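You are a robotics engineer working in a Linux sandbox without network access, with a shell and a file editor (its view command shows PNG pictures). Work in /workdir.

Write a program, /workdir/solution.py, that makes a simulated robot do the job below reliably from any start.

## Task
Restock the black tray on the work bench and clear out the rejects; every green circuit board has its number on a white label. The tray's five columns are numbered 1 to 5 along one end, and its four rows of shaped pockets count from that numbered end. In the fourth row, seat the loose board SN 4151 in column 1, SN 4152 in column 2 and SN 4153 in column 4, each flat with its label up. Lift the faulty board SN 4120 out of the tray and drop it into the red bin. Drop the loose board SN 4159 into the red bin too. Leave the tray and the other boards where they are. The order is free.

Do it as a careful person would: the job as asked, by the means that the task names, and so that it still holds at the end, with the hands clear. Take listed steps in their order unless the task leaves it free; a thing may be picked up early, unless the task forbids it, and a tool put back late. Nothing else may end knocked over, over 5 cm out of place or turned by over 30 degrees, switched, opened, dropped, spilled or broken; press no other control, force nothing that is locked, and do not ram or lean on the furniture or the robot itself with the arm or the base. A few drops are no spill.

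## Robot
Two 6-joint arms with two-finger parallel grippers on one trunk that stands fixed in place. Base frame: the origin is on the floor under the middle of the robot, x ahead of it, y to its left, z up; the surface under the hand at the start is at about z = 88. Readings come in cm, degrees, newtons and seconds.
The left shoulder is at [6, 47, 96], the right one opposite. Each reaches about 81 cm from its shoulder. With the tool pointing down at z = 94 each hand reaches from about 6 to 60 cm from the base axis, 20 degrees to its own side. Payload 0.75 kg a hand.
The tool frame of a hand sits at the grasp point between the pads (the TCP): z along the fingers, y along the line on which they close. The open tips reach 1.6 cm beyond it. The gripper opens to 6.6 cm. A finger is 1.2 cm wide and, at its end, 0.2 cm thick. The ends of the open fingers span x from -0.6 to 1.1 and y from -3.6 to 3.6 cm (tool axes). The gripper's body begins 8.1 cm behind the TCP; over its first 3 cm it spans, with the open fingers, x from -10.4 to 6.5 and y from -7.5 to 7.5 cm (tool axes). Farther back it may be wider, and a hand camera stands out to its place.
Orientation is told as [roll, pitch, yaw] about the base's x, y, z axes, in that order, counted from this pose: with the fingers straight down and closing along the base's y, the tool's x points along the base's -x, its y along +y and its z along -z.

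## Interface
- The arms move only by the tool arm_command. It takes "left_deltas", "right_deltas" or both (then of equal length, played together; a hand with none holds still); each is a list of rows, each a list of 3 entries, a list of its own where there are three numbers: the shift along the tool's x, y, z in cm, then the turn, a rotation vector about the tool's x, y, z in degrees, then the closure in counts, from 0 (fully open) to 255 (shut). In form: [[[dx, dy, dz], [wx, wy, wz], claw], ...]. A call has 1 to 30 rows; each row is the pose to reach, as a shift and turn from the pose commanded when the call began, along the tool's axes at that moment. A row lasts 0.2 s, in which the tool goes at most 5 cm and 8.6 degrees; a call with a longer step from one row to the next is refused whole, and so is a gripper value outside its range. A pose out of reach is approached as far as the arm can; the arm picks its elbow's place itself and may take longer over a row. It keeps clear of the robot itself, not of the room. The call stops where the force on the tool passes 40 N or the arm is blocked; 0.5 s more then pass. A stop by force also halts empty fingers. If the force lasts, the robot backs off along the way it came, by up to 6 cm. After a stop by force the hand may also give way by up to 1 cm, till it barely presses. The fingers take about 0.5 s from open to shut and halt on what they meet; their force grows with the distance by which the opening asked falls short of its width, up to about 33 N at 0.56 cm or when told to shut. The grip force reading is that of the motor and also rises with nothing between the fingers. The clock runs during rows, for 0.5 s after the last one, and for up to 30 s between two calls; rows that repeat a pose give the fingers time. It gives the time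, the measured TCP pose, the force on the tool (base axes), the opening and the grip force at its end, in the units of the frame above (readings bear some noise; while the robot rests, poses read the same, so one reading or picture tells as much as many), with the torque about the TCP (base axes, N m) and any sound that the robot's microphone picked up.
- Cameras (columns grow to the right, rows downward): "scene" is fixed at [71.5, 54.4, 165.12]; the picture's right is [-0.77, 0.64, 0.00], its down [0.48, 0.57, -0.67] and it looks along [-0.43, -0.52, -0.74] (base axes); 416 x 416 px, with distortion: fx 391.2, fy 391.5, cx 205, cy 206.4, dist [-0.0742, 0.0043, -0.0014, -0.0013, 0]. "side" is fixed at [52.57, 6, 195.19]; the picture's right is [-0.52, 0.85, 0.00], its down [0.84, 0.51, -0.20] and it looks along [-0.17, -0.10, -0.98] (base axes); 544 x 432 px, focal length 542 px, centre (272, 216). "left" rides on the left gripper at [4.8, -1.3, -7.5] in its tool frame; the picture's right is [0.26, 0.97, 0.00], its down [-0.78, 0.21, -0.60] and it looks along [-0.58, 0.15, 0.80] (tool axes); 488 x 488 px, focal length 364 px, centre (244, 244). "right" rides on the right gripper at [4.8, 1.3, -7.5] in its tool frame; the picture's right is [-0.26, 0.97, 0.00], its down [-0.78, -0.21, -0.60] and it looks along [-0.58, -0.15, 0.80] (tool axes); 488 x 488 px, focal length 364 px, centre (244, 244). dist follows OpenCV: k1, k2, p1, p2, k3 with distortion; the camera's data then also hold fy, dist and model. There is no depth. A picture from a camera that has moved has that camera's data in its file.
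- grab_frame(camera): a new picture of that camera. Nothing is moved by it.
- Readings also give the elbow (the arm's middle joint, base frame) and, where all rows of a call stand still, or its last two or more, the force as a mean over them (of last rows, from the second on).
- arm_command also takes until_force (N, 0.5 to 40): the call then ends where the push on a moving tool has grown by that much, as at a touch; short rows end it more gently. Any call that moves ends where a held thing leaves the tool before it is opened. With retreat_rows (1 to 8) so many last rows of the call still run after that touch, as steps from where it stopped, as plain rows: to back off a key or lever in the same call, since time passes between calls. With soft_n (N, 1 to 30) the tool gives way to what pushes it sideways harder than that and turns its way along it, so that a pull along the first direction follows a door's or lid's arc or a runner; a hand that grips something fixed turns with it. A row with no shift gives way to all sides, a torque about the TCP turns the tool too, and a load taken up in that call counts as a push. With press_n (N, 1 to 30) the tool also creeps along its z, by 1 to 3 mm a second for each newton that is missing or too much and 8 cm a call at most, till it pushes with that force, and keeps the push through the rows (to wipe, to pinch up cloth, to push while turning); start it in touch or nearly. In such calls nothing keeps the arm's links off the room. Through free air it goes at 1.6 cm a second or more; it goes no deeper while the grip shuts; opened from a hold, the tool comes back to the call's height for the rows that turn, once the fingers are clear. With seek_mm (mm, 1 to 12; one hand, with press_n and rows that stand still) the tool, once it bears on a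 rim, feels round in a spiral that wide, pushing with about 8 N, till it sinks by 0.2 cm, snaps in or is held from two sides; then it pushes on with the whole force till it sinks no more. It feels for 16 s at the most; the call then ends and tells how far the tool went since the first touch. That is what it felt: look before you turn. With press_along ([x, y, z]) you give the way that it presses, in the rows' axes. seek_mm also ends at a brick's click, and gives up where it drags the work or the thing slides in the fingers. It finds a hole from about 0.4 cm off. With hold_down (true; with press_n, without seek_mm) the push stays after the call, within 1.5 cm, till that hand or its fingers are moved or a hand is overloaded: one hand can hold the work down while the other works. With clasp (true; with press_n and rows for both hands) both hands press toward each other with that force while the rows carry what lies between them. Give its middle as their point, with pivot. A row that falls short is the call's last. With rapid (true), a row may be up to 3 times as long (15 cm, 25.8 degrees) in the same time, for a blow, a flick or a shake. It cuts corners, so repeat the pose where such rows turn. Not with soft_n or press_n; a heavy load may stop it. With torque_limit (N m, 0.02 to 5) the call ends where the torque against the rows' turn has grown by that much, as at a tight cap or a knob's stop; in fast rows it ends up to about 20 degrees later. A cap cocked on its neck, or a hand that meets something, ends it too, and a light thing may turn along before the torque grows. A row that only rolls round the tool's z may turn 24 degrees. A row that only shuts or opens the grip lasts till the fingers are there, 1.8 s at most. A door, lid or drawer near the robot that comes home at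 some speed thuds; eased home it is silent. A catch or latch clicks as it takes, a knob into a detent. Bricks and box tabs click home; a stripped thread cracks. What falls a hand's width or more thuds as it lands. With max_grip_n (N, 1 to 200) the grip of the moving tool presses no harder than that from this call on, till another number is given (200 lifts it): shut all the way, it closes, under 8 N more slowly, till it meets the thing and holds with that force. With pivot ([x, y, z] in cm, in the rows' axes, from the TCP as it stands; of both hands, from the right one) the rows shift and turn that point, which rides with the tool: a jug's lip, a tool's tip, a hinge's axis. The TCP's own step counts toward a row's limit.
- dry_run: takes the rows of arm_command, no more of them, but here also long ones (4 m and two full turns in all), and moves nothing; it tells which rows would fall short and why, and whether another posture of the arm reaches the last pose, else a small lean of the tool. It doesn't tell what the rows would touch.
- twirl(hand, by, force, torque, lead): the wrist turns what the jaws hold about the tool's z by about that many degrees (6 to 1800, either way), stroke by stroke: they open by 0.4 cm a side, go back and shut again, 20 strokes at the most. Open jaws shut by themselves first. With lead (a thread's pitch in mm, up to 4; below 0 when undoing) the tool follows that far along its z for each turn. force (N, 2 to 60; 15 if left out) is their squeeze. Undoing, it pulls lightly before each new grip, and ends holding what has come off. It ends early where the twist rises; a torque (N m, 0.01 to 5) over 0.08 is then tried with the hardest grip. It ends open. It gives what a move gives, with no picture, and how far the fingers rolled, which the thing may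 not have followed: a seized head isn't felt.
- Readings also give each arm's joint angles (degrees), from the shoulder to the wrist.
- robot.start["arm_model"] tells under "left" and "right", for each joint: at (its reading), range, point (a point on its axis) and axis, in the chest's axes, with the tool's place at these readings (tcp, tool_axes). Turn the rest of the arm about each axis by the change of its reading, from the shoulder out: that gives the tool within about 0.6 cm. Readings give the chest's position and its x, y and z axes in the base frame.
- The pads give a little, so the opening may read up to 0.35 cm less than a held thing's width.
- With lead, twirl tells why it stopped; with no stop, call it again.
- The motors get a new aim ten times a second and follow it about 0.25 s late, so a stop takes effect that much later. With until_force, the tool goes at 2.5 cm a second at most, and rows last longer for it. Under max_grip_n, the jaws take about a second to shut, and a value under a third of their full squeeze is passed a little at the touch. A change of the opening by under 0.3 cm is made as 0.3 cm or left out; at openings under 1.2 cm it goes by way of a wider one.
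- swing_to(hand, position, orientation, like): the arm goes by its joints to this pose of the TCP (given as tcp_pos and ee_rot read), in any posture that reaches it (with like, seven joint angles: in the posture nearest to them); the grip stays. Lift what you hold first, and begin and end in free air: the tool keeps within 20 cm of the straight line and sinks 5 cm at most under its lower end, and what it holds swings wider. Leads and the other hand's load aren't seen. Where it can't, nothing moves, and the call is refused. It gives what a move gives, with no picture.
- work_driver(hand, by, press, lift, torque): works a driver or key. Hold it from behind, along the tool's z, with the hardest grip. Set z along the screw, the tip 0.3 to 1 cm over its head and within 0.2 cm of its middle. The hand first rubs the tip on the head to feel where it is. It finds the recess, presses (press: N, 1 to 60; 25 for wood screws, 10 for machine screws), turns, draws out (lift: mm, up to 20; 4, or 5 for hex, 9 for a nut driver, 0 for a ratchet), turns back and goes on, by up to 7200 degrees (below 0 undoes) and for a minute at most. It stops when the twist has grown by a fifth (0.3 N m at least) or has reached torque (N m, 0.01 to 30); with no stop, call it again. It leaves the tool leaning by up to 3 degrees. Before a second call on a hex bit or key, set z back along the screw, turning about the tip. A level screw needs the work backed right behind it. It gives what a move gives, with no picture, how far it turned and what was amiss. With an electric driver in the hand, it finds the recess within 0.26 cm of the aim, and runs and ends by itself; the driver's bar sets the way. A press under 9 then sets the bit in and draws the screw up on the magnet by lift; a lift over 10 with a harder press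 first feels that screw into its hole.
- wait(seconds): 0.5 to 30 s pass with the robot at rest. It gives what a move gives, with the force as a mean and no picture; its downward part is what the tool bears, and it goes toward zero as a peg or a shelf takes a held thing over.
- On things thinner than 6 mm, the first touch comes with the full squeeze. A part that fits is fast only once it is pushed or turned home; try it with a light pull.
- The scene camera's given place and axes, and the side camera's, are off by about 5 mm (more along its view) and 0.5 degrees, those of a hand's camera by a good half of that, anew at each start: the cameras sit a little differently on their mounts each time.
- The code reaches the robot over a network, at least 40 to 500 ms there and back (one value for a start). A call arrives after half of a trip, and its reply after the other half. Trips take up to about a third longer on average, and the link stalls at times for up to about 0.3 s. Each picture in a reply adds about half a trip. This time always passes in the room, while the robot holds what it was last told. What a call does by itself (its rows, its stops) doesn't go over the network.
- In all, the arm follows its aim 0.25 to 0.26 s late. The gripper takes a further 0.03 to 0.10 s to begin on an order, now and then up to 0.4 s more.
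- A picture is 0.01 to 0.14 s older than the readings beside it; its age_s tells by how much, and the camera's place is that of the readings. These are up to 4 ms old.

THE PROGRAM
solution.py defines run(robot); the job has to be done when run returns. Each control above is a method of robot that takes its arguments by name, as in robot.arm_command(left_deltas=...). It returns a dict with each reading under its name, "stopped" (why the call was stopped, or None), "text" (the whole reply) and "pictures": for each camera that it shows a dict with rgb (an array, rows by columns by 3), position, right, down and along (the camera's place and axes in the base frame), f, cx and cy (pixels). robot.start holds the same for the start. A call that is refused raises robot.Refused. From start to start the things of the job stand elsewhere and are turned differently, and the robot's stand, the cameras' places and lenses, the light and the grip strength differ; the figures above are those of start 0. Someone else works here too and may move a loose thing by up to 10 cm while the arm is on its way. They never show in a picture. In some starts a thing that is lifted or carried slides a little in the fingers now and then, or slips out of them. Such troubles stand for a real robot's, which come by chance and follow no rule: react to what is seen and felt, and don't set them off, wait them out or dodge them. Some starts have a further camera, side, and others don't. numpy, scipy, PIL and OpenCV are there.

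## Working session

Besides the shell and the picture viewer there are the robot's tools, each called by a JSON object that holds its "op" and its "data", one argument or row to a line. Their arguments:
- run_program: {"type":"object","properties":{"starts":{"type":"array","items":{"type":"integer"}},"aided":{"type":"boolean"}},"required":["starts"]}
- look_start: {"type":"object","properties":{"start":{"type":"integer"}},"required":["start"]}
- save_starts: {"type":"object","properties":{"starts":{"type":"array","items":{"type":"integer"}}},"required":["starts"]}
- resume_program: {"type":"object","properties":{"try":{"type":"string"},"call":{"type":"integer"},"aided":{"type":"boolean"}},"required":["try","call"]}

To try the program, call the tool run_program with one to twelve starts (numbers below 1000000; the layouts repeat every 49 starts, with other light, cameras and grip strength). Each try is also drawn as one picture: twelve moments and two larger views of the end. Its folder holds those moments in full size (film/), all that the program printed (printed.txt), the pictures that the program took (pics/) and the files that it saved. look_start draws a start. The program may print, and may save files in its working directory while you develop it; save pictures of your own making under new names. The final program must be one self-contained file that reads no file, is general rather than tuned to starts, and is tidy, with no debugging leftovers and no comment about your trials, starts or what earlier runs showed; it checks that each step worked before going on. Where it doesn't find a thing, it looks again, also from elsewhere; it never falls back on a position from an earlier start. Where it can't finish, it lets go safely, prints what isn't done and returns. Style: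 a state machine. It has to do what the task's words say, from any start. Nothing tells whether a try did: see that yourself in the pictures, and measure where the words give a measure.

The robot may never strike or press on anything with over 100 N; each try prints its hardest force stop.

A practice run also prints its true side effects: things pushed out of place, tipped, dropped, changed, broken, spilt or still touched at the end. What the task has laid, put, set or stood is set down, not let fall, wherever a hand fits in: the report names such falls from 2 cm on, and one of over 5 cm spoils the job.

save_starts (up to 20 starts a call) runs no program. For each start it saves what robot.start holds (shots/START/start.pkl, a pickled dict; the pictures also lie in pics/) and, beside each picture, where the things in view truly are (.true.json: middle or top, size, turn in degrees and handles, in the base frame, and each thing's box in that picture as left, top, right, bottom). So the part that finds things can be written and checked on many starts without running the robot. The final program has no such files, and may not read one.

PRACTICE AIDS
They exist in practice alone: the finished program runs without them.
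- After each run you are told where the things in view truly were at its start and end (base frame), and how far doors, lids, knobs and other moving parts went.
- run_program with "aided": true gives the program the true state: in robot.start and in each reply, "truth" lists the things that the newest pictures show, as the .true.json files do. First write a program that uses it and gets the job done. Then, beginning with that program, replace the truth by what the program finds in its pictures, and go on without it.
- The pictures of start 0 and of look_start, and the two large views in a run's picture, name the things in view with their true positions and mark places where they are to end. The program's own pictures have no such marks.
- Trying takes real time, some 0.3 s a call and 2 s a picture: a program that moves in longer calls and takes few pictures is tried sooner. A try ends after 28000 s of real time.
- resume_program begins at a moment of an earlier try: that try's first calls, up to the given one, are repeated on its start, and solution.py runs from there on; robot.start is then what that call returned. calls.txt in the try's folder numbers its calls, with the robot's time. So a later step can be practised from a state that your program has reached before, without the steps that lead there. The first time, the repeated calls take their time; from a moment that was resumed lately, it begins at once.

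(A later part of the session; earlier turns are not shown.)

View /workdir/v/a.png

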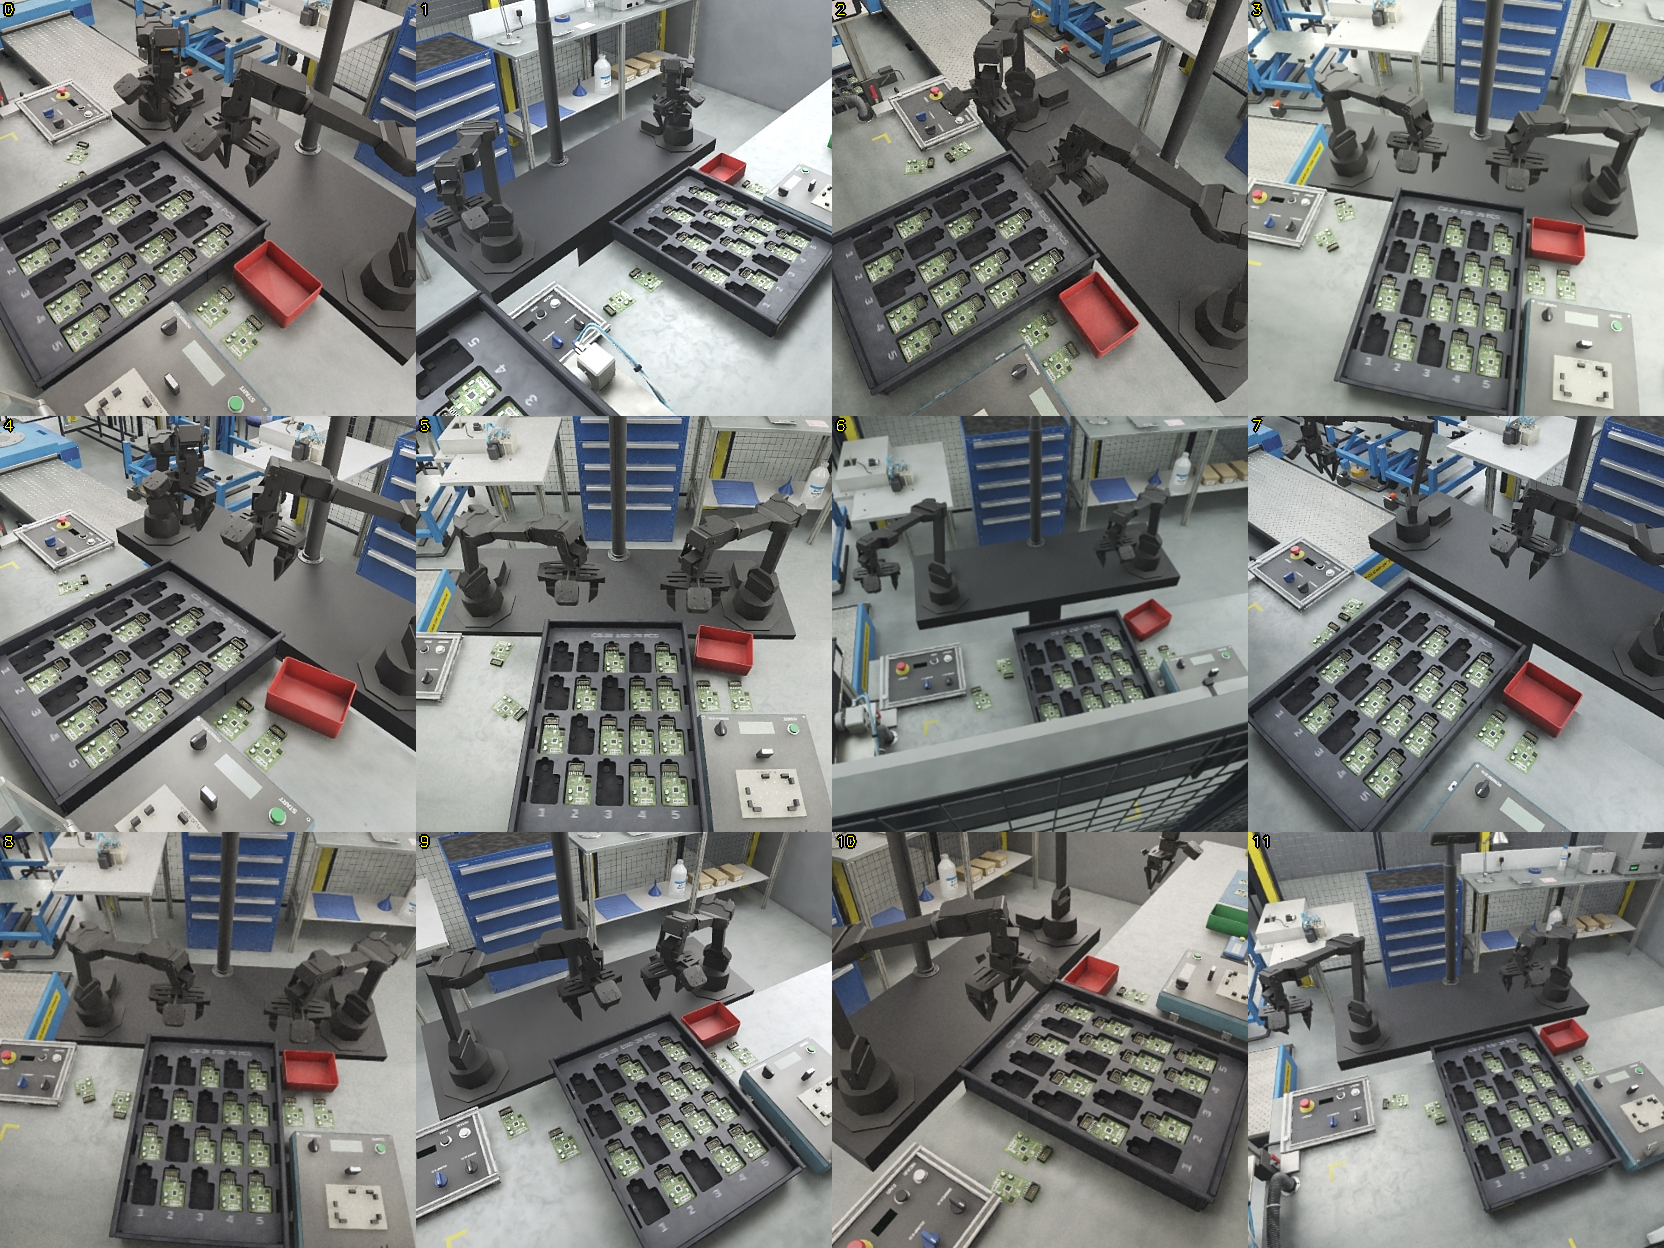

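View /workdir/v/b.png

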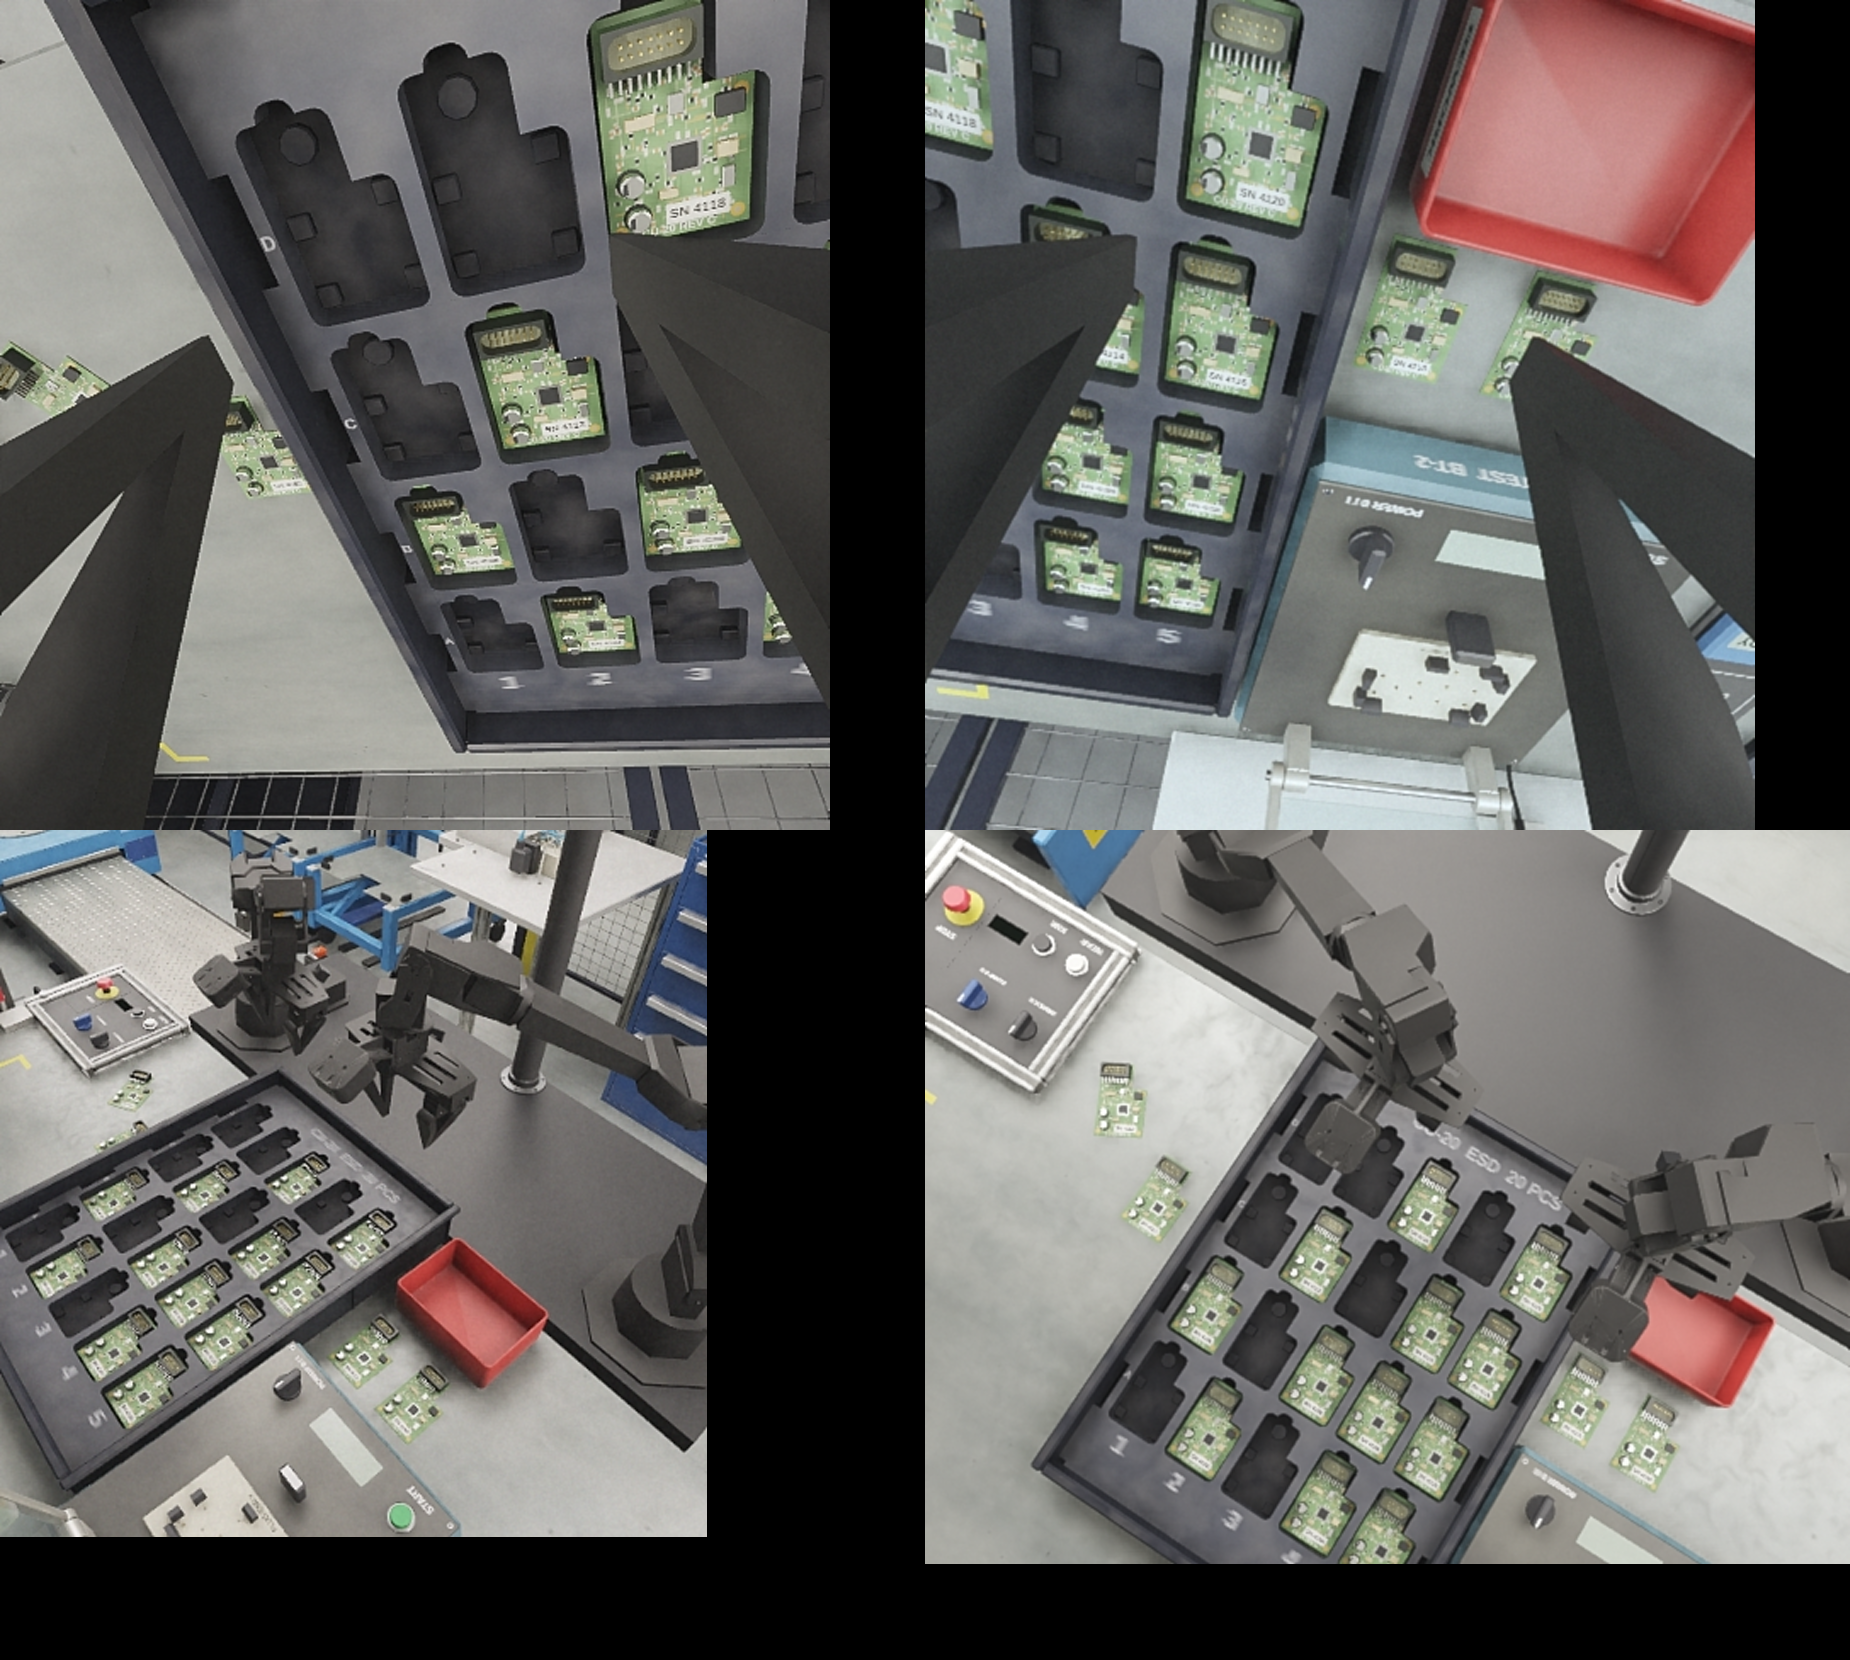

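```bash
cd /workdir; cat > truth.py <<'E'
import json,glob,pickle
def things(s):
    out={}
    for f in glob.glob('shots/%d/pics/*.true.json'%s):
        for t in json.load(open(f))['things']:
            k=(t['name'],tuple(t.get('centre',t.get('top'))))
            out[k]=t
    return list(out.values())
def start(s): return pickle.load(open('shots/%d/start.pkl'%s,'rb'))
E
python3 -c "
from truth import *
for s in range(40):
    T=things(s); d=start(s)
    f=lambda t:'(%.1f,%.1f,%.1f|%d)'%(*t.get('centre',t.get('top')),t.get('yaw',0))
    tr=[t for t in T if t['name']=='bench tray']; b=[t for t in T if t['name']=='rework bin']
    z0=b[0]['foot_top_z'][0]
    lo=sorted([t for t in T if t['name']=='circuit board' and t['centre'][2]<z0+2],key=lambda t:t['centre'][1])
    sw=[t for t in T if 'power' in t['name']]
    print(s,'tray',*map(f,tr),'bin',*map(f,b),'loose',*map(f,lo),'sw',*map(f,sw))
print(set(t['name'] for s in range(40) for t in things(s)))
for s in range(40):
    d=start(s); print(s,d['left_tcp_pos'],d['left_ee_rot'],d['right_tcp_pos'],d['right_ee_rot'],d['chest position'],[(c,p['rgb'].shape[:2],p['f']) for c,p in d['pictures'].items() if c in('left','right')], 'side' in d['pictures'])
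"
```

```text
0 tray (50.0,-0.4,91.9|90) bin (29.5,30.6,91.0|-90) loose (40.4,-39.2,88.7|119) (47.9,-28.1,88.7|88) (42.0,25.6,88.7|90) (42.0,34.6,88.7|90) sw (54.7,26.0,96.6|0)
1 tray bin (39.5,28.9,91.0|-90) loose (50.6,-40.4,88.7|173) (50.6,-28.1,88.7|88) (52.0,23.9,88.7|90) (52.0,32.9,88.7|90) sw
2 tray (53.0,-2.0,91.7|90) bin (32.5,29.0,91.0|-90) loose (48.3,-38.3,88.7|59) (35.7,-37.4,88.7|-85) (45.0,24.0,88.7|90) (45.0,33.0,88.7|90) sw
3 tray (50.0,-1.7,91.7|90) bin (29.5,29.3,91.0|-90) loose (41.0,-41.5,88.7|-47) (28.6,-39.9,88.7|120) (42.0,24.3,88.7|90) (42.0,33.3,88.7|90) sw (54.7,26.0,96.6|0)
4 tray (55.0,3.1,91.7|90) bin (33.2,37.0,91.0|108) loose (49.2,-34.0,88.7|71) (45.9,-24.5,88.7|81) (47.0,29.1,88.7|90) (47.0,38.1,88.7|90) sw (59.7,31.0,96.6|0)
5 tray (50.0,-0.3,91.9|90) bin (28.8,31.7,91.0|-101) loose (29.0,-35.2,88.7|-105) (47.1,-28.5,88.7|-36) (42.0,26.1,88.7|90) (42.0,35.1,88.7|90) sw (54.7,26.0,96.6|0)
6 tray bin (44.3,30.0,91.0|111) loose (62.2,-38.3,88.7|98) (52.2,-28.3,88.7|-93) (60.6,24.0,88.7|90) (60.6,33.0,88.7|90) sw
7 tray bin (41.7,29.0,91.0|-90) loose (50.1,-32.5,88.7|-81) (61.2,-29.3,88.7|94) (54.2,24.0,88.7|90) (54.2,33.0,88.7|90) sw
8 tray (50.0,-2.5,91.7|90) bin (29.5,28.5,91.0|-90) loose (39.4,-41.5,88.7|-67) (43.1,-29.3,88.7|-96) (42.0,23.5,88.7|90) (42.0,32.5,88.7|90) sw (54.7,26.0,96.6|0)
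9 tray (50.0,-4.6,91.7|90) bin (29.5,26.4,91.0|-90) loose (30.8,-40.5,88.7|92) (43.0,-30.6,88.7|90) (42.0,21.4,88.7|90) (42.0,30.4,88.7|90) sw
10 tray (55.0,-15.2,91.7|90) bin (34.5,15.8,91.0|-90) loose (50.8,-49.7,88.7|-85) (48.6,-41.0,88.7|-91) (47.0,10.8,88.7|90) (47.0,19.8,88.7|90) sw
11 tray bin (38.3,29.9,91.0|94) loose (45.9,-40.1,88.7|169) (54.3,-28.3,88.7|-88) (52.0,23.2,88.7|90) (52.0,32.2,88.7|90) sw
12 tray (55.0,-8.6,91.7|90) bin (34.5,22.4,91.0|-90) loose (38.8,-46.2,88.7|-161) (40.4,-36.0,88.7|86) (47.0,17.4,88.7|90) (47.0,26.4,88.7|90) sw (59.7,21.0,96.6|0)
13 tray (50.0,-3.6,91.7|90) bin (28.7,30.4,91.0|-77) loose (43.0,-39.3,88.7|110) (43.0,-29.6,88.7|90) (42.0,22.4,88.7|90) (42.0,31.4,88.7|90) sw (54.7,26.0,96.6|0)
14 tray (60.0,-3.2,91.7|90) bin (38.5,35.2,91.0|100) loose (50.8,-40.8,88.7|-9) (53.0,-29.2,88.7|90) (52.0,22.8,88.7|90) (52.0,31.8,88.7|90) sw (64.7,26.0,96.6|0)
15 tray (50.0,-4.2,91.7|90) bin (29.5,26.8,91.0|-90) loose (28.2,-39.4,88.7|-165) (46.5,-38.1,88.7|16) (42.0,21.8,88.7|90) (42.0,30.8,88.7|90) sw
16 tray (50.0,-5.1,91.9|90) bin (29.1,35.2,91.0|-85) loose (29.6,-48.0,88.7|-165) (43.0,-31.0,88.7|90) (42.0,21.0,88.7|90) (42.0,30.0,88.7|90) sw (54.7,21.0,96.6|0)
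17 tray (50.0,-4.1,91.7|90) bin (29.5,26.9,91.0|-90) loose (31.4,-31.5,88.7|93) (44.7,-30.6,88.7|-90) (42.0,21.9,88.7|90) (42.0,30.9,88.7|90) sw (54.7,26.0,96.6|0)
18 tray (53.4,-7.0,91.7|90) bin (29.5,29.8,91.0|176) loose (44.8,-43.0,88.7|-56) (40.0,-33.0,88.7|85) (45.4,19.0,88.7|90) (45.4,28.0,88.7|90) sw
19 tray (55.0,-9.2,91.7|90) bin (34.5,21.8,91.0|-90) loose (39.3,-37.8,88.7|-142) (50.9,-36.6,88.7|-86) (47.0,16.8,88.7|90) (47.0,25.8,88.7|90) sw
20 tray (50.0,-6.3,91.7|90) bin (29.5,24.9,91.0|-90) loose (41.0,-45.3,88.7|-109) (39.7,-32.4,88.7|100) (42.0,19.9,88.7|90) (42.0,28.9,88.7|90) sw (54.7,21.0,96.6|0)
21 tray (57.8,3.0,91.7|90) bin (37.3,34.0,91.0|-90) loose (37.0,-30.6,88.7|50) (50.8,-23.0,88.7|90) (49.8,29.0,88.7|90) (49.8,38.0,88.7|90) sw
22 tray bin (29.5,35.5,91.0|-90) loose (39.7,-39.0,88.7|92) (32.3,-28.5,88.7|100) (42.0,30.5,88.7|90) (42.0,39.5,88.7|90) sw (54.7,31.0,96.6|0)
23 tray (55.0,-0.1,91.9|90) bin (35.0,37.7,91.0|-89) loose (33.0,-32.2,88.7|88) (51.0,-27.8,88.7|88) (47.0,26.0,88.7|90) (47.0,35.0,88.7|90) sw (59.7,26.0,96.6|0)
24 tray (53.7,-7.0,91.7|90) bin (30.5,35.2,91.0|-13) loose (45.5,-37.6,88.7|-67) (33.5,-35.6,88.7|67) (45.7,19.0,88.7|90) (45.7,28.0,88.7|90) sw (54.7,26.0,96.6|0)
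25 tray (50.0,-8.0,91.7|90) bin (29.5,23.0,91.0|-90) loose (38.5,-47.8,88.7|-52) (41.6,-35.0,88.7|90) (42.0,18.0,88.7|90) (42.0,27.0,88.7|90) sw
26 tray (50.0,4.5,91.9|90) bin (29.5,35.5,91.0|-90) loose (45.1,-32.5,88.7|-65) (31.6,-26.4,88.7|-71) (42.0,30.5,88.7|90) (42.0,39.5,88.7|90) sw (54.7,31.0,96.6|0)
27 tray bin (34.5,28.8,91.0|-90) loose (39.5,-40.5,88.7|120) (52.9,-32.5,88.7|18) (47.0,23.8,88.7|90) (47.0,32.8,88.7|90) sw
28 tray (50.0,-3.3,91.7|90) bin (28.0,29.6,91.0|99) loose (43.4,-42.4,88.7|-172) (32.6,-30.1,88.7|-95) (42.0,22.7,88.7|90) (42.0,31.7,88.7|90) sw
29 tray (55.0,-0.2,91.9|90) bin (34.5,30.8,91.0|-90) loose (46.5,-36.3,88.7|117) (41.1,-26.6,88.7|78) (47.0,25.8,88.7|90) (47.0,34.8,88.7|90) sw
30 tray (50.0,-7.8,91.7|90) bin (29.5,23.2,91.0|-90) loose (42.0,-47.7,88.7|-154) (43.0,-33.8,88.7|90) (42.0,18.2,88.7|90) (42.0,27.2,88.7|90) sw
31 tray (50.0,-15.1,91.7|90) bin (29.5,15.9,91.0|-90) loose (42.8,-49.8,88.7|-107) (43.0,-41.1,88.7|90) (42.0,10.9,88.7|90) (42.0,19.9,88.7|90) sw
32 tray bin (38.8,28.8,91.0|-95) loose (43.0,-38.4,88.7|68) (57.6,-34.6,88.7|92) (54.9,19.0,88.7|90) (54.9,28.0,88.7|90) sw
33 tray (52.6,-12.0,91.7|90) bin (29.1,20.2,91.0|-177) loose (31.2,-47.3,88.7|-16) (45.6,-38.0,88.7|90) (44.6,14.0,88.7|90) (44.6,23.0,88.7|90) sw
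34 tray (58.1,-2.0,91.7|90) bin (34.1,38.2,91.0|-81) loose (35.1,-34.8,88.7|74) (51.1,-28.0,88.7|90) (50.1,24.0,88.7|90) (50.1,33.0,88.7|90) sw
35 tray (50.0,-9.8,91.7|90) bin (29.5,21.2,91.0|-90) loose (45.4,-39.8,88.7|-104) (27.5,-38.4,88.7|-125) (42.0,16.2,88.7|90) (42.0,25.2,88.7|90) sw
36 tray (50.0,4.4,91.9|90) bin (30.0,38.6,91.0|90) loose (30.9,-34.2,88.7|-61) (43.0,-21.6,88.7|90) (42.0,30.4,88.7|90) (42.0,39.4,88.7|90) sw (54.7,31.0,96.6|0)
37 tray (53.3,-2.0,91.7|90) bin (28.0,33.3,91.0|99) loose (33.0,-35.5,88.7|127) (46.3,-28.0,88.7|90) (45.3,24.0,88.7|90) (45.3,33.0,88.7|90) sw (54.7,31.0,96.6|0)
38 tray (60.0,-3.0,91.7|90) bin (37.7,30.6,91.0|-102) loose (38.8,-37.2,88.7|143) (51.3,-29.8,88.7|86) (52.0,23.0,88.7|90) (52.0,32.0,88.7|90) sw
39 tray (50.0,-4.5,91.7|90) bin (27.9,30.7,91.0|85) loose (42.2,-36.3,88.7|73) (32.2,-34.0,88.7|172) (42.0,21.5,88.7|90) (42.0,30.5,88.7|90) sw
{'circuit board', 'clamp switch', 'green start button', 'drive switch', 'bench tray pocket D4', 'rework bin', 'red stop button', 'tester power switch', 'bench tray pocket D1', 'black far button', 'bench tray pocket D2', 'white near button', 'bench tray'}
0 [30.92, 17.42, 115.31] [0.5, 0.3, -0.1] [28.08, -7.4, 112.54] [-0.7, 0.4, 0.1] [-0.01, 0.01, 95.99] [('right', (488, 488), 363.7), ('left', (488, 488), 363.7)] True
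1 [27.23, 10.06, 114.94] [0.7, 0.4, -0.2] [25.88, -65.07, 113.98] [0.9, 1.2, 0.0] [-0.01, 0.0, 95.99] [('right', (488, 488), 363.7), ('left', (488, 488), 363.7)] True
2 [27.36, 9.66, 112.59] [0.6, 0.4, -0.1] [31.15, -16.8, 112.65] [-0.5, 0.3, -0.1] [-0.01, -0.01, 96.0] [('right', (488, 488), 363.7), ('left', (488, 488), 363.7)] True
3 [26.48, 11.91, 112.66] [0.6, 0.3, 0.0] [25.87, -13.02, 112.66] [-0.5, 0.2, 0.0] [-0.01, -0.01, 96.01] [('right', (488, 488), 363.7), ('left', (488, 488), 363.7)] True
4 [30.45, 18.17, 112.63] [0.5, 0.4, -0.1] [28.17, -6.91, 112.52] [-0.7, 0.4, 0.1] [-0.02, -0.02, 95.99] [('right', (488, 488), 363.7), ('left', (488, 488), 363.7)] True
5 [30.23, 18.59, 112.7] [0.5, 0.4, 0.0] [27.46, -9.28, 112.55] [-0.7, 0.4, 0.1] [-0.0, -0.0, 95.99] [('right', (488, 488), 363.7), ('left', (488, 488), 363.7)] True
6 [31.37, 16.51, 112.69] [0.5, 0.3, -0.1] [26.08, -64.84, 111.94] [1.1, 1.2, -0.1] [-0.01, -0.0, 95.98] [('right', (488, 488), 363.7), ('left', (488, 488), 363.7)] True
7 [27.12, 10.4, 112.58] [0.7, 0.3, -0.1] [26.21, -64.69, 111.75] [1.0, 1.3, -0.2] [0.0, 0.01, 96.0] [('right', (488, 488), 363.7), ('left', (488, 488), 363.7)] True
8 [30.99, 17.27, 114.71] [0.6, 0.4, 0.0] [26.95, -10.74, 112.65] [-0.5, 0.3, 0.1] [-0.0, 0.0, 95.99] [('right', (488, 488), 363.7), ('left', (488, 488), 363.7)] True
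9 [28.03, 7.63, 112.55] [0.7, 0.4, -0.1] [25.81, -13.19, 112.72] [-0.5, 0.3, 0.0] [-0.0, -0.0, 96.02] [('right', (488, 488), 363.7), ('left', (488, 488), 363.7)] True
10 [39.73, 47.03, 112.29] [0.0, 0.4, 0.0] [34.49, -28.78, 112.71] [-0.4, 0.5, 0.1] [0.02, -0.0, 96.0] [('right', (488, 488), 363.7), ('left', (488, 488), 363.7)] True
11 [27.63, 8.98, 112.57] [0.6, 0.3, 0.0] [25.8, -65.1, 111.9] [0.9, 1.2, 0.0] [0.02, -0.0, 96.01] [('right', (488, 488), 363.7), ('left', (488, 488), 363.7)] True
12 [39.65, 46.96, 112.15] [0.1, 0.5, 0.0] [29.68, -19.39, 112.64] [-0.5, 0.4, 0.1] [0.01, -0.0, 95.98] [('right', (488, 488), 363.7), ('left', (488, 488), 363.7)] True
13 [26.34, 12.16, 112.69] [0.5, 0.2, -0.1] [26.12, -12.65, 112.65] [-0.6, 0.3, 0.0] [0.01, -0.01, 95.99] [('right', (488, 488), 363.7), ('left', (488, 488), 363.7)] True
14 [31.21, 16.83, 112.66] [0.5, 0.3, 0.0] [27.26, -9.99, 112.58] [-0.6, 0.3, 0.0] [0.01, 0.01, 96.01] [('right', (488, 488), 363.7), ('left', (488, 488), 363.7)] True
15 [26.52, 11.73, 112.63] [0.5, 0.4, -0.1] [26.74, -11.19, 112.66] [-0.6, 0.3, 0.1] [0.02, -0.02, 95.99] [('right', (488, 488), 363.7), ('left', (488, 488), 363.7)] True
16 [27.32, 9.97, 112.59] [0.7, 0.3, 0.0] [26.12, -12.56, 112.63] [-0.5, 0.2, 0.0] [-0.01, -0.01, 95.99] [('right', (488, 488), 363.7), ('left', (488, 488), 363.7)] True
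17 [26.4, 12.09, 112.67] [0.4, 0.3, 0.0] [26.67, -11.47, 112.55] [-0.7, 0.3, 0.1] [0.01, -0.0, 96.0] [('right', (488, 488), 363.7), ('left', (488, 488), 363.7)] True
18 [28.23, 6.68, 112.57] [0.6, 0.4, -0.1] [30.6, -17.78, 112.69] [-0.4, 0.3, 0.0] [0.02, -0.01, 96.01] [('right', (488, 488), 363.7), ('left', (488, 488), 363.7)] True
19 [27.64, 8.99, 112.62] [0.6, 0.3, -0.1] [31.28, -16.64, 112.67] [-0.4, 0.4, 0.0] [0.0, -0.01, 96.01] [('right', (488, 488), 363.7), ('left', (488, 488), 363.7)] True
20 [27.21, 10.14, 112.6] [0.7, 0.3, -0.2] [25.77, -13.32, 112.73] [-0.5, 0.3, 0.0] [-0.0, -0.0, 96.0] [('right', (488, 488), 363.7), ('left', (488, 488), 363.7)] True
21 [25.89, 13.15, 112.64] [0.6, 0.4, -0.1] [28.62, -4.91, 112.49] [-0.7, 0.4, 0.1] [-0.01, -0.0, 96.0] [('right', (488, 488), 363.7), ('left', (488, 488), 363.7)] True
22 [31.07, 17.11, 112.67] [0.4, 0.3, 0.0] [27.56, -9.06, 112.55] [-0.6, 0.4, 0.0] [-0.0, -0.01, 96.01] [('right', (488, 488), 363.7), ('left', (488, 488), 363.7)] True
23 [29.65, 19.39, 112.65] [0.5, 0.4, -0.1] [27.3, -9.81, 112.64] [-0.5, 0.3, 0.0] [0.0, 0.02, 96.0] [('right', (488, 488), 363.7), ('left', (488, 488), 363.7)] True
24 [27.05, 10.53, 112.54] [0.5, 0.4, -0.1] [25.72, -13.39, 112.71] [-0.5, 0.3, 0.0] [-0.01, -0.0, 95.98] [('right', (488, 488), 363.7), ('left', (488, 488), 363.7)] True
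25 [28.24, 6.76, 112.54] [0.7, 0.4, -0.1] [28.62, -20.89, 112.7] [-0.5, 0.4, 0.1] [0.0, -0.0, 95.99] [('right', (488, 488), 363.7), ('left', (488, 488), 363.7)] True
26 [28.4, 21.15, 116.47] [0.3, 0.3, -0.1] [27.93, -7.84, 112.61] [-0.6, 0.3, 0.1] [0.0, 0.0, 96.0] [('right', (488, 488), 363.7), ('left', (488, 488), 363.7)] True
27 [25.75, 13.37, 112.73] [0.5, 0.2, 0.0] [25.79, -65.16, 112.18] [1.1, 1.2, 0.0] [0.0, 0.0, 96.01] [('right', (488, 488), 363.7), ('left', (488, 488), 363.7)] True
28 [26.23, 12.52, 112.63] [0.6, 0.2, -0.1] [26.47, -11.74, 112.66] [-0.5, 0.4, 0.1] [-0.0, 0.0, 95.99] [('right', (488, 488), 363.7), ('left', (488, 488), 363.7)] True
29 [26.31, 12.24, 112.65] [0.5, 0.4, -0.1] [27.88, -8.05, 112.53] [-0.7, 0.3, 0.1] [-0.0, 0.0, 96.01] [('right', (488, 488), 363.7), ('left', (488, 488), 363.7)] True
30 [27.57, 9.21, 112.59] [0.7, 0.3, -0.1] [30.51, -18.07, 112.71] [-0.4, 0.3, 0.0] [0.0, 0.0, 95.99] [('right', (488, 488), 363.7), ('left', (488, 488), 363.7)] True
31 [39.68, 47.0, 112.11] [0.1, 0.5, -0.2] [28.81, -20.62, 112.69] [-0.4, 0.5, 0.1] [0.01, -0.01, 96.01] [('right', (488, 488), 363.7), ('left', (488, 488), 363.7)] True
32 [27.96, 7.82, 112.61] [0.6, 0.3, -0.1] [24.38, -66.51, 111.94] [1.1, 1.1, -0.1] [-0.02, 0.0, 96.0] [('right', (488, 488), 363.7), ('left', (488, 488), 363.7)] True
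33 [30.02, 46.98, 115.85] [0.1, 0.4, 0.0] [27.83, -21.95, 115.46] [-0.4, 0.4, 0.1] [-0.0, -0.02, 96.0] [('right', (488, 488), 363.7), ('left', (488, 488), 363.7)] True
34 [27.19, 10.11, 114.87] [0.5, 0.4, -0.2] [27.53, -9.15, 112.59] [-0.6, 0.3, 0.0] [-0.01, 0.01, 96.0] [('right', (488, 488), 363.7), ('left', (488, 488), 363.7)] True
35 [27.64, 8.93, 112.6] [0.6, 0.3, -0.1] [31.03, -17.13, 112.67] [-0.4, 0.4, 0.0] [0.01, -0.01, 96.0] [('right', (488, 488), 363.7), ('left', (488, 488), 363.7)] True
36 [29.22, 20.1, 115.64] [0.5, 0.3, -0.1] [28.56, -5.16, 112.54] [-0.6, 0.3, 0.1] [-0.02, 0.01, 95.99] [('right', (488, 488), 363.7), ('left', (488, 488), 363.7)] True
37 [26.14, 12.68, 112.63] [0.5, 0.3, 0.0] [26.77, -11.19, 112.67] [-0.5, 0.3, 0.1] [-0.01, 0.01, 95.99] [('right', (488, 488), 363.7), ('left', (488, 488), 363.7)] True
38 [26.79, 11.23, 112.64] [0.6, 0.3, -0.1] [27.42, -9.47, 112.63] [-0.6, 0.3, 0.1] [-0.02, 0.01, 95.99] [('right', (488, 488), 363.7), ('left', (488, 488), 363.7)] True
39 [27.58, 8.98, 112.55] [0.6, 0.4, -0.1] [27.08, -10.43, 112.54] [-0.7, 0.4, 0.0] [-0.01, -0.0, 96.01] [('right', (488, 488), 363.7), ('left', (488, 488), 363.7)] True
```

```bash
mkdir -p /workdir/dev; cd /workdir; cat > dev/explib.py <<'E'
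import numpy as np, cv2, pickle, time, math
from scipy.spatial.transform import Rotation as Rot
R0=np.diag([-1.,1.,-1.])
def rpy(r,p,y): return Rot.from_euler('xyz',[r,p,y],degrees=True).as_matrix()@R0
class X:
    def __init__(s,robot):
        s.r=robot; s.last=robot.start; s.claw={'left':0,'right':0}; s.n=0; s.log=[]
    def pose(s,h): return np.array(s.last[h+'_tcp_pos'],float), rpy(*s.last[h+'_ee_rot'])
    def upd(s,rep,tag=''):
        s.last={**s.last,**rep}; return rep
    def show(s,h,tag=''):
        L=s.last
        print(tag,'t=%.1f'%L['time_s'],L[h+'_tcp_pos'],L[h+'_ee_rot'],'F',L[h+'_ft_force'],'op',L[h+'_opening'],L[h+'_finger_force'],'stop',L['stopped'],list(L['pictures']))
    def rel(s,h,d,w=(0,0,0),claw=None,step=3.,astep=7.,hold=0,**kw):
        if claw is not None: s.claw[h]=claw
        d=np.array(d,float); w=np.array(w,float)
        n=int(max(1,math.ceil(np.linalg.norm(d)/step),math.ceil(np.linalg.norm(w)/astep)))
        rows=[[list(map(float,d*(i+1)/n)),list(map(float,w*(i+1)/n)),int(s.claw[h])] for i in range(n)]
        rows+= [rows[-1]]*hold
        return s.upd(s.r.arm_command(**{h+'_deltas':rows},**kw))
    def go(s,h,p,R,**kw):
        p0,Rc=s.pose(h)
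        return s.rel(h,Rc.T@(np.array(p)-p0),np.degrees(Rot.from_matrix(Rc.T@R).as_rotvec()),**kw)
    def snap(s,cam,tag):
        pic=s.last['pictures'].get(cam)
        if pic is None:
            rep=s.r.grab_frame(camera=cam); pic=rep['pictures'][cam]
            s.last={**s.last,**rep}
        s.n+=1
        pickle.dump({**{k:v for k,v in s.last.items() if k!='pictures'},'pic':pic,'cam':cam,'tag':tag},open('s%03d_%s.pkl'%(s.n,tag),'wb'))
        return pic
E
cat > dev/e1.py <<'E'
def run(robot):
    x=X(robot)
    h='left'
    for z in (106,100,96,93):
        rep=x.go(h,[38,25.0,z],rpy(0,0,0)); x.show(h)
        if z==106: print(rep['text']); print(rep.keys())
        x.snap(h,'L%d'%z)
    x.go(h,[38,25.0,104],rpy(0,0,0)); x.show(h)
    x.go(h,[43,27.0,98],rpy(0,30,0)); x.show(h); x.snap(h,'Lp30')
    x.go(h,[43,27.0,94],rpy(0,30,0)); x.show(h); x.snap(h,'Lp30low')
    x.go(h,[38,25.0,106],rpy(0,0,0)); x.show(h)
    x.go(h,[29,14,100],rpy(0,0,0)); x.show(h); x.snap(h,'D5')
    x.go(h,[29,14,97],rpy(0,0,0)); x.show(h); x.snap(h,'D5low')
    x.go(h,[29,7,97],rpy(0,0,0)); x.show(h); x.snap(h,'D4low')
    x.go(h,[32,8,100],rpy(0,30,0)); x.show(h); x.snap(h,'D4p30')
    x.go(h,[32,10,106],rpy(0,0,0),claw=128); x.show(h); x.snap(h,'half')
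    x.go(h,[38,25,106],rpy(0,0,0),claw=255); x.show(h); x.snap(h,'shut')
    t=time.time(); rep=robot.grab_frame(camera='side'); print(rep.keys(),rep['text'],time.time()-t)
    rep=robot.dry_run(left_deltas=[[[-30,-30,10],[0,0,0],0]]); print(rep)
    rep=robot.wait(seconds=0.5); print(rep['text'])
E
cat dev/explib.py dev/e1.py > solution.py
```

```text
(no output)
```

{"op": "run_program", "data": {
  "starts": [0],
  "aided": true
}}

```text
start 0: the program ran to its end; ended at 31 s after 29 calls; force stops 0; side effects: none; picture: runs/003_start0/film.png
truly, at the start (base frame, cm): circuit board middle [47.9, -28.1, 88.7], turned 88.0 degrees; bench tray pocket D1 top [32.6, -15.1, 91.1], turned 90.0 degrees; circuit board middle [40.4, -39.2, 88.7], turned 119.0 degrees; bench tray pocket D2 top [32.6, -7.8, 91.2], turned 90.0 degrees; circuit board middle [42.0, 25.6, 88.7], turned 90.0 degrees; bench tray pocket D4 top [32.6, 6.9, 91.3], turned 90.0 degrees; circuit board middle [32.6, 14.3, 92.0], turned 90.0 degrees; rework bin middle [29.5, 30.6, 91.0], turned -90.0 degrees; circuit board middle [42.0, 34.6, 88.7], turned 90.0 degrees; circuit board middle [32.6, -0.4, 91.9], turned 89.0 degrees; circuit board middle [43.9, -7.8, 91.9], turned 90.0 degrees; circuit board middle [43.8, 14.2, 92.0], turned 90.0 degrees; circuit board middle [43.8, 6.9, 92.0], turned 90.0 degrees; bench tray middle [50.0, -0.4, 91.9], turned 90.0 degrees; tester power switch middle [54.7, 26.0, 96.6], turned to 0.0 degrees (shut 0.0, open 90.0); circuit board middle [55.0, 14.2, 92.0], turned 90.0 degrees
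truly, at the end (base frame, cm): circuit board middle [47.9, -28.1, 88.7], turned 88.0 degrees; bench tray pocket D1 top [32.7, -15.3, 91.1], turned 90.0 degrees; circuit board middle [40.4, -39.2, 88.7], turned 119.0 degrees; bench tray pocket D2 top [32.7, -7.9, 91.2], turned 90.0 degrees; circuit board middle [42.0, 25.6, 88.7], turned 90.0 degrees; bench tray pocket D4 top [32.6, 6.8, 91.3], turned 90.0 degrees; circuit board middle [32.6, 14.2, 92.0], turned 90.0 degrees; rework bin middle [29.5, 30.6, 91.0], turned -90.0 degrees; circuit board middle [42.0, 34.6, 88.7], turned 90.0 degrees; circuit board middle [43.8, 14.2, 92.0], turned 90.0 degrees; tester power switch middle [54.7, 26.0, 96.6], turned to -0.0 degrees (shut 0.0, open 90.0); circuit board middle [32.7, -0.5, 91.9], turned 90.0 degrees; circuit board middle [43.9, 6.8, 92.0], turned 91.0 degrees; circuit board middle [55.0, 14.2, 92.0], turned 90.0 degrees; circuit board middle [43.9, -7.9, 91.9], turned 90.0 degrees; green start button middle [54.5, 44.0, 96.1], slid to -0.0 (shut 0.0, open 0.4)
truly, parts that move: tester power switch turns from 0 (shut) to 90 (open) degrees: 0 at the start, 0 to 0 on the way, -0 at the end; green start button slides from 0 (shut) to 4 (open) mm: -0 at the start, -0 to -0 on the way, -0 at the end
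D2', 'top': [32.7, -7.9, 91.2], 'size': [6.3, 9.8], 'yaw': 90.0}, {'name': 'circuit board', 'centre': [42.0, 25.6, 88.7], 'size': [5.8, 9.2, 1.4], 'yaw': 90.0, 'tilt': 0, 'foot_top_z': [88.0, 89.3]}, {'name': 'bench tray pocket D4', 'top': [32.6, 6.8, 91.3], 'size': [6.3, 9.8], 'yaw': 90.0}, {'name': 'circuit board', 'centre': [32.6, 14.2, 92.0], 'size': [5.8, 9.2, 1.4], 'yaw': 90.0, 'tilt': 0, 'foot_top_z': [91.3, 92.7]}, {'name': 'rework bin', 'centre': [29.5, 30.6, 91.0], 'size': [16.0, 11.5, 6.0], 'yaw': -90.0, 'tilt': 0, 'foot_top_z': [88.0, 94.0]}, {'name': 'circuit board', 'centre': [42.0, 34.6, 88.7], 'size': [5.8, 9.2, 1.4], 'yaw': 90.0, 'tilt': 0, 'foot_top_z': [88.0, 89.3]}, {'name': 'circuit board', 'centre': [43.8, 14.2, 92.0], 'size': [5.8, 9.2, 1.4], 'yaw': 90.0, 'tilt': 0, 'foot_top_z': [91.3, 92.7]}, {'name': 'tester power switch', 'centre': [54.7, 26.0, 96.6], 'handles': [[54.7, 26.0, 97.3]], 'moves': 'turns', 'axis': [0.0, 0.0, -1.0], 'pivot': [54.7, 26.0, 95.5], 'now': -0.0, 'shut_open': [0.0, 90.0]}, {'name': 'circuit board', 'centre': [32.7, -0.5, 91.9], 'size': [5.8, 9.2, 1.4], 'yaw': 90.0, 'tilt': 0, 'foot_top_z': [91.2, 92.6]}, {'name': 'circuit board', 'centre': [43.9, 6.8, 92.0], 'size': [5.8, 9.2, 1.4], 'yaw': 91.0, 'tilt': 0, 'foot_top_z': [91.3, 92.7]}, {'name': 'circuit board', 'centre': [55.0, 14.2, 92.0], 'size': [5.8, 9.2, 1.4], 'yaw': 90.0, 'tilt': 0, 'foot_top_z': [91.3, 92.7]}, {'name': 'circuit board', 'centre': [43.9, -7.9, 91.9], 'size': [5.8, 9.2, 1.4], 'yaw': 90.0, 'tilt': 0, 'foot_top_z': [91.2, 92.6]}, {'name': 'green start button', 'centre': [54.5, 44.0, 96.1], 'handles': [[54.5, 44.0, 96.6]], 'moves': 'slides', 'axis': [0.0, 0.0, -1.0], 'now': -0.0, 'shut_open': [0.0, 0.4]}], 'pictures': {}}
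time_s: 31.0
left_tcp_pos: [37.95, 25.1, 106.21]
left_ee_rot: [-0.4, 0.2, 0.1]
left_ft_force: [13.2, -9.9, 4.7]
left_mean force: [14.09, -10.27, 6.03]
left_ft_torque: [0.25, 0.27, 0.02]
left_opening: 0.0
left_finger_force: 25.6
left_joint angles: [34.2, 5.3, 0.0, 83.0, 0.4, 91.6, 34.3]
left_elbow: [13.2, 42.1, 125.3]
right_tcp_pos: [28.11, -7.38, 112.48]
right_ee_rot: [-0.8, 0.2, 0.1]
right_ft_force: [0.5, 0.8, 0.3]
right_mean force: [0.53, 1.15, 0.3]
right_ft_torque: [0.0, 0.02, 0.01]
right_opening: 6.6
right_finger_force: 0.0
right_joint angles: [60.9, 24.9, 0.0, 42.1, -0.2, 113.8, 60.7]
right_elbow: [14.71, -31.3, 120.7]
chest position: [-0.01, 0.01, 95.99]
chest axes: [[1.0, 0.0, 0.0], [0.0, 1.0, 0.0], [0.0, 0.0, 1.0]]
```

```bash
cd /workdir; ls runs/003_start0 runs/003_start0/pics; cut -c1-260 runs/003_start0/printed.txt | head -70; cat runs/003_start0/calls.txt | cut -c1-200 | head -20
```

```text
runs/003_start0:
calls.txt
film
film.png
pics
printed.txt
s001_L106.pkl
s002_L100.pkl
s003_L96.pkl
s004_L93.pkl
s005_Lp30.pkl
s006_Lp30low.pkl
s007_D5.pkl
s008_D5low.pkl
s009_D4low.pkl
s010_D4p30.pkl
s011_half.pkl
s012_shut.pkl
solution.py

runs/003_start0/pics:
000_left.json
000_left.png
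000_right.json
000_right.png
000_scene.json
000_scene.png
000_side.json
000_side.png
002_left.json
002_left.png
004_left.json
004_left.png
007_left.json
007_left.png
009_left.json
009_left.png
013_left.json
013_left.png
015_left.json
015_left.png
019_left.json
019_left.png
021_left.json
021_left.png
023_left.json
023_left.png
026_left.json
026_left.png
028_left.json
028_left.png
030_left.json
030_left.png
032_side.json
032_side.png
 t=1.7 [38.03, 24.88, 105.54] [0.6, 0.9, 0.2] F [14.1, -9.8, 5.8] op 6.6 0.1 stop None []
time_s: 1.7
left_tcp_pos: [38.03, 24.88, 105.54]
left_ee_rot: [0.6, 0.9, 0.2]
left_ft_force: [14.1, -9.8, 5.8]
left_ft_torque: [0.25, 0.28, 0.04]
left_opening: 6.6
left_finger_force: 0.1
left_joint angles: [34.6, 6.5, 0.0, 82.8, 0.1, 91.9, 34.7]
left_elbow: [13.7, 41.69, 125.11]
right_tcp_pos: [28.15, -7.37, 112.49]
right_ee_rot: [-0.7, 0.2, 0.1]
right_ft_force: [6.2, 9.1, 7.0]
right_ft_torque: [-0.11, 0.14, 0.03]
right_opening: 6.6
right_finger_force: 0.1
right_joint angles: [60.8, 25.0, 0.0, 41.9, -0.2, 113.8, 60.7]
right_elbow: [14.81, -31.19, 120.68]
left joints allow a turn about the tool's z of: [210.0, -140.0]
chest position: [-0.01, 0.01, 95.99]
chest axes: [[1.0, 0.0, 0.0], [0.0, 1.0, 0.0], [0.0, 0.0, 1.0]]
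dict_keys(['stopped', 'text', 'time_s', 'left_tcp_pos', 'left_ee_rot', 'left_ft_force', 'left_ft_torque', 'left_opening', 'left_finger_force', 'left_joint angles', 'left_elbow', 'right_tcp_pos', 'right_ee_rot', 'right_ft_force', 'right_ft_torque', 'right_openi
 t=3.5 [38.14, 24.96, 100.31] [-0.5, -0.1, -0.3] F [10.5, -8.7, 3.8] op 6.6 0.1 stop None []
 t=5.3 [38.02, 25.01, 96.83] [-1.0, -1.3, 0.2] F [1.7, -0.7, 7.5] op 6.6 0.0 stop None []
 t=7.1 [38.25, 25.34, 94.0] [-0.1, -1.0, -0.1] F [0.1, 7.2, 19.9] op 6.44 0.1 stop None []
 t=9.2 [37.94, 24.6, 101.12] [1.9, 2.8, 0.0] F [0.4, 1.1, -8.9] op 6.6 0.0 stop None []
 t=10.9 [42.76, 26.91, 99.41] [-1.3, 28.3, -0.6] F [-20.4, 8.2, -6.0] op 6.6 0.0 stop None []
 t=12.7 [43.11, 26.95, 94.58] [-0.6, 29.7, -0.2] F [4.8, -2.3, 8.4] op 6.6 0.0 stop None []
 t=15.1 [38.51, 24.97, 104.5] [0.9, 2.3, -0.2] F [16.4, -11.5, 7.0] op 6.6 0.1 stop None []
 t=17.1 [28.96, 13.95, 101.28] [-1.0, -2.0, 0.2] F [2.1, -1.7, 6.9] op 6.6 0.1 stop None []
 t=18.9 [29.02, 13.93, 97.1] [0.0, -0.4, 0.1] F [0.2, -2.0, 7.2] op 6.6 0.0 stop None []
 t=20.9 [28.98, 7.44, 96.38] [0.7, 0.4, 0.1] F [-8.7, 15.8, -4.7] op 6.6 0.0 stop None []
 t=23.3 [32.05, 7.74, 99.91] [0.0, 29.8, -0.2] F [-19.0, 21.0, -6.6] op 6.6 0.1 stop None []
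 t=25.6 [32.26, 9.72, 104.62] [1.1, 1.8, 0.1] F [14.2, -19.4, 7.5] op 3.28 0.1 stop None []
 t=28.2 [37.96, 25.0, 106.24] [-0.4, 0.1, 0.0] F [15.7, -12.2, 7.4] op 0.0 25.9 stop None []
dict_keys(['stopped', 'text', 'taken', 'truth', 'pictures']) taken 1.4199728965759277
{'stopped': None, 'text': 'left hand would fall short: row 1 (row 1: the arm is stretched; short by 27.1 cm and 0.0 degrees; no clear posture reaches the last pose from here)', 'left hand would fall short': 'row 1 (row 1: the arm is stretched; short by 27.1 cm
time_s: 31.0
left_tcp_pos: [37.95, 25.1, 106.21]
left_ee_rot: [-0.4, 0.2, 0.1]
left_ft_force: [13.2, -9.9, 4.7]
left_mean force: [14.09, -10.27, 6.03]
left_ft_torque: [0.25, 0.27, 0.02]
left_opening: 0.0
left_finger_force: 25.6
left_joint angles: [34.2, 5.3, 0.0, 83.0, 0.4, 91.6, 34.3]
left_elbow: [13.2, 42.1, 125.3]
right_tcp_pos: [28.11, -7.38, 112.48]
right_ee_rot: [-0.8, 0.2, 0.1]
right_ft_force: [0.5, 0.8, 0.3]
right_mean force: [0.53, 1.15, 0.3]
right_ft_torque: [0.0, 0.02, 0.01]
right_opening: 6.6
right_finger_force: 0.0
right_joint angles: [60.9, 24.9, 0.0, 42.1, -0.2, 113.8, 60.7]
right_elbow: [14.71, -31.3, 120.7]
chest position: [-0.01, 0.01, 95.99]
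chest axes: [[1.0, 0.0, 0.0], [0.0, 1.0, 0.0], [0.0, 0.0, 1.0]]
1 1.7 s arm_command
2 2.1 s grab_frame
3 3.5 s arm_command
4 3.9 s grab_frame
5 5.3 s arm_command
6 5.7 s grab_frame
7 7.1 s arm_command
8 7.5 s grab_frame
9 9.2 s arm_command
10 10.9 s arm_command
11 11.2 s grab_frame
12 12.7 s arm_command
13 13.0 s grab_frame
14 15.1 s arm_command
15 17.1 s arm_command
16 17.5 s grab_frame
17 18.9 s arm_command
18 19.2 s grab_frame
19 20.9 s arm_command
20 21.3 s grab_frame
```

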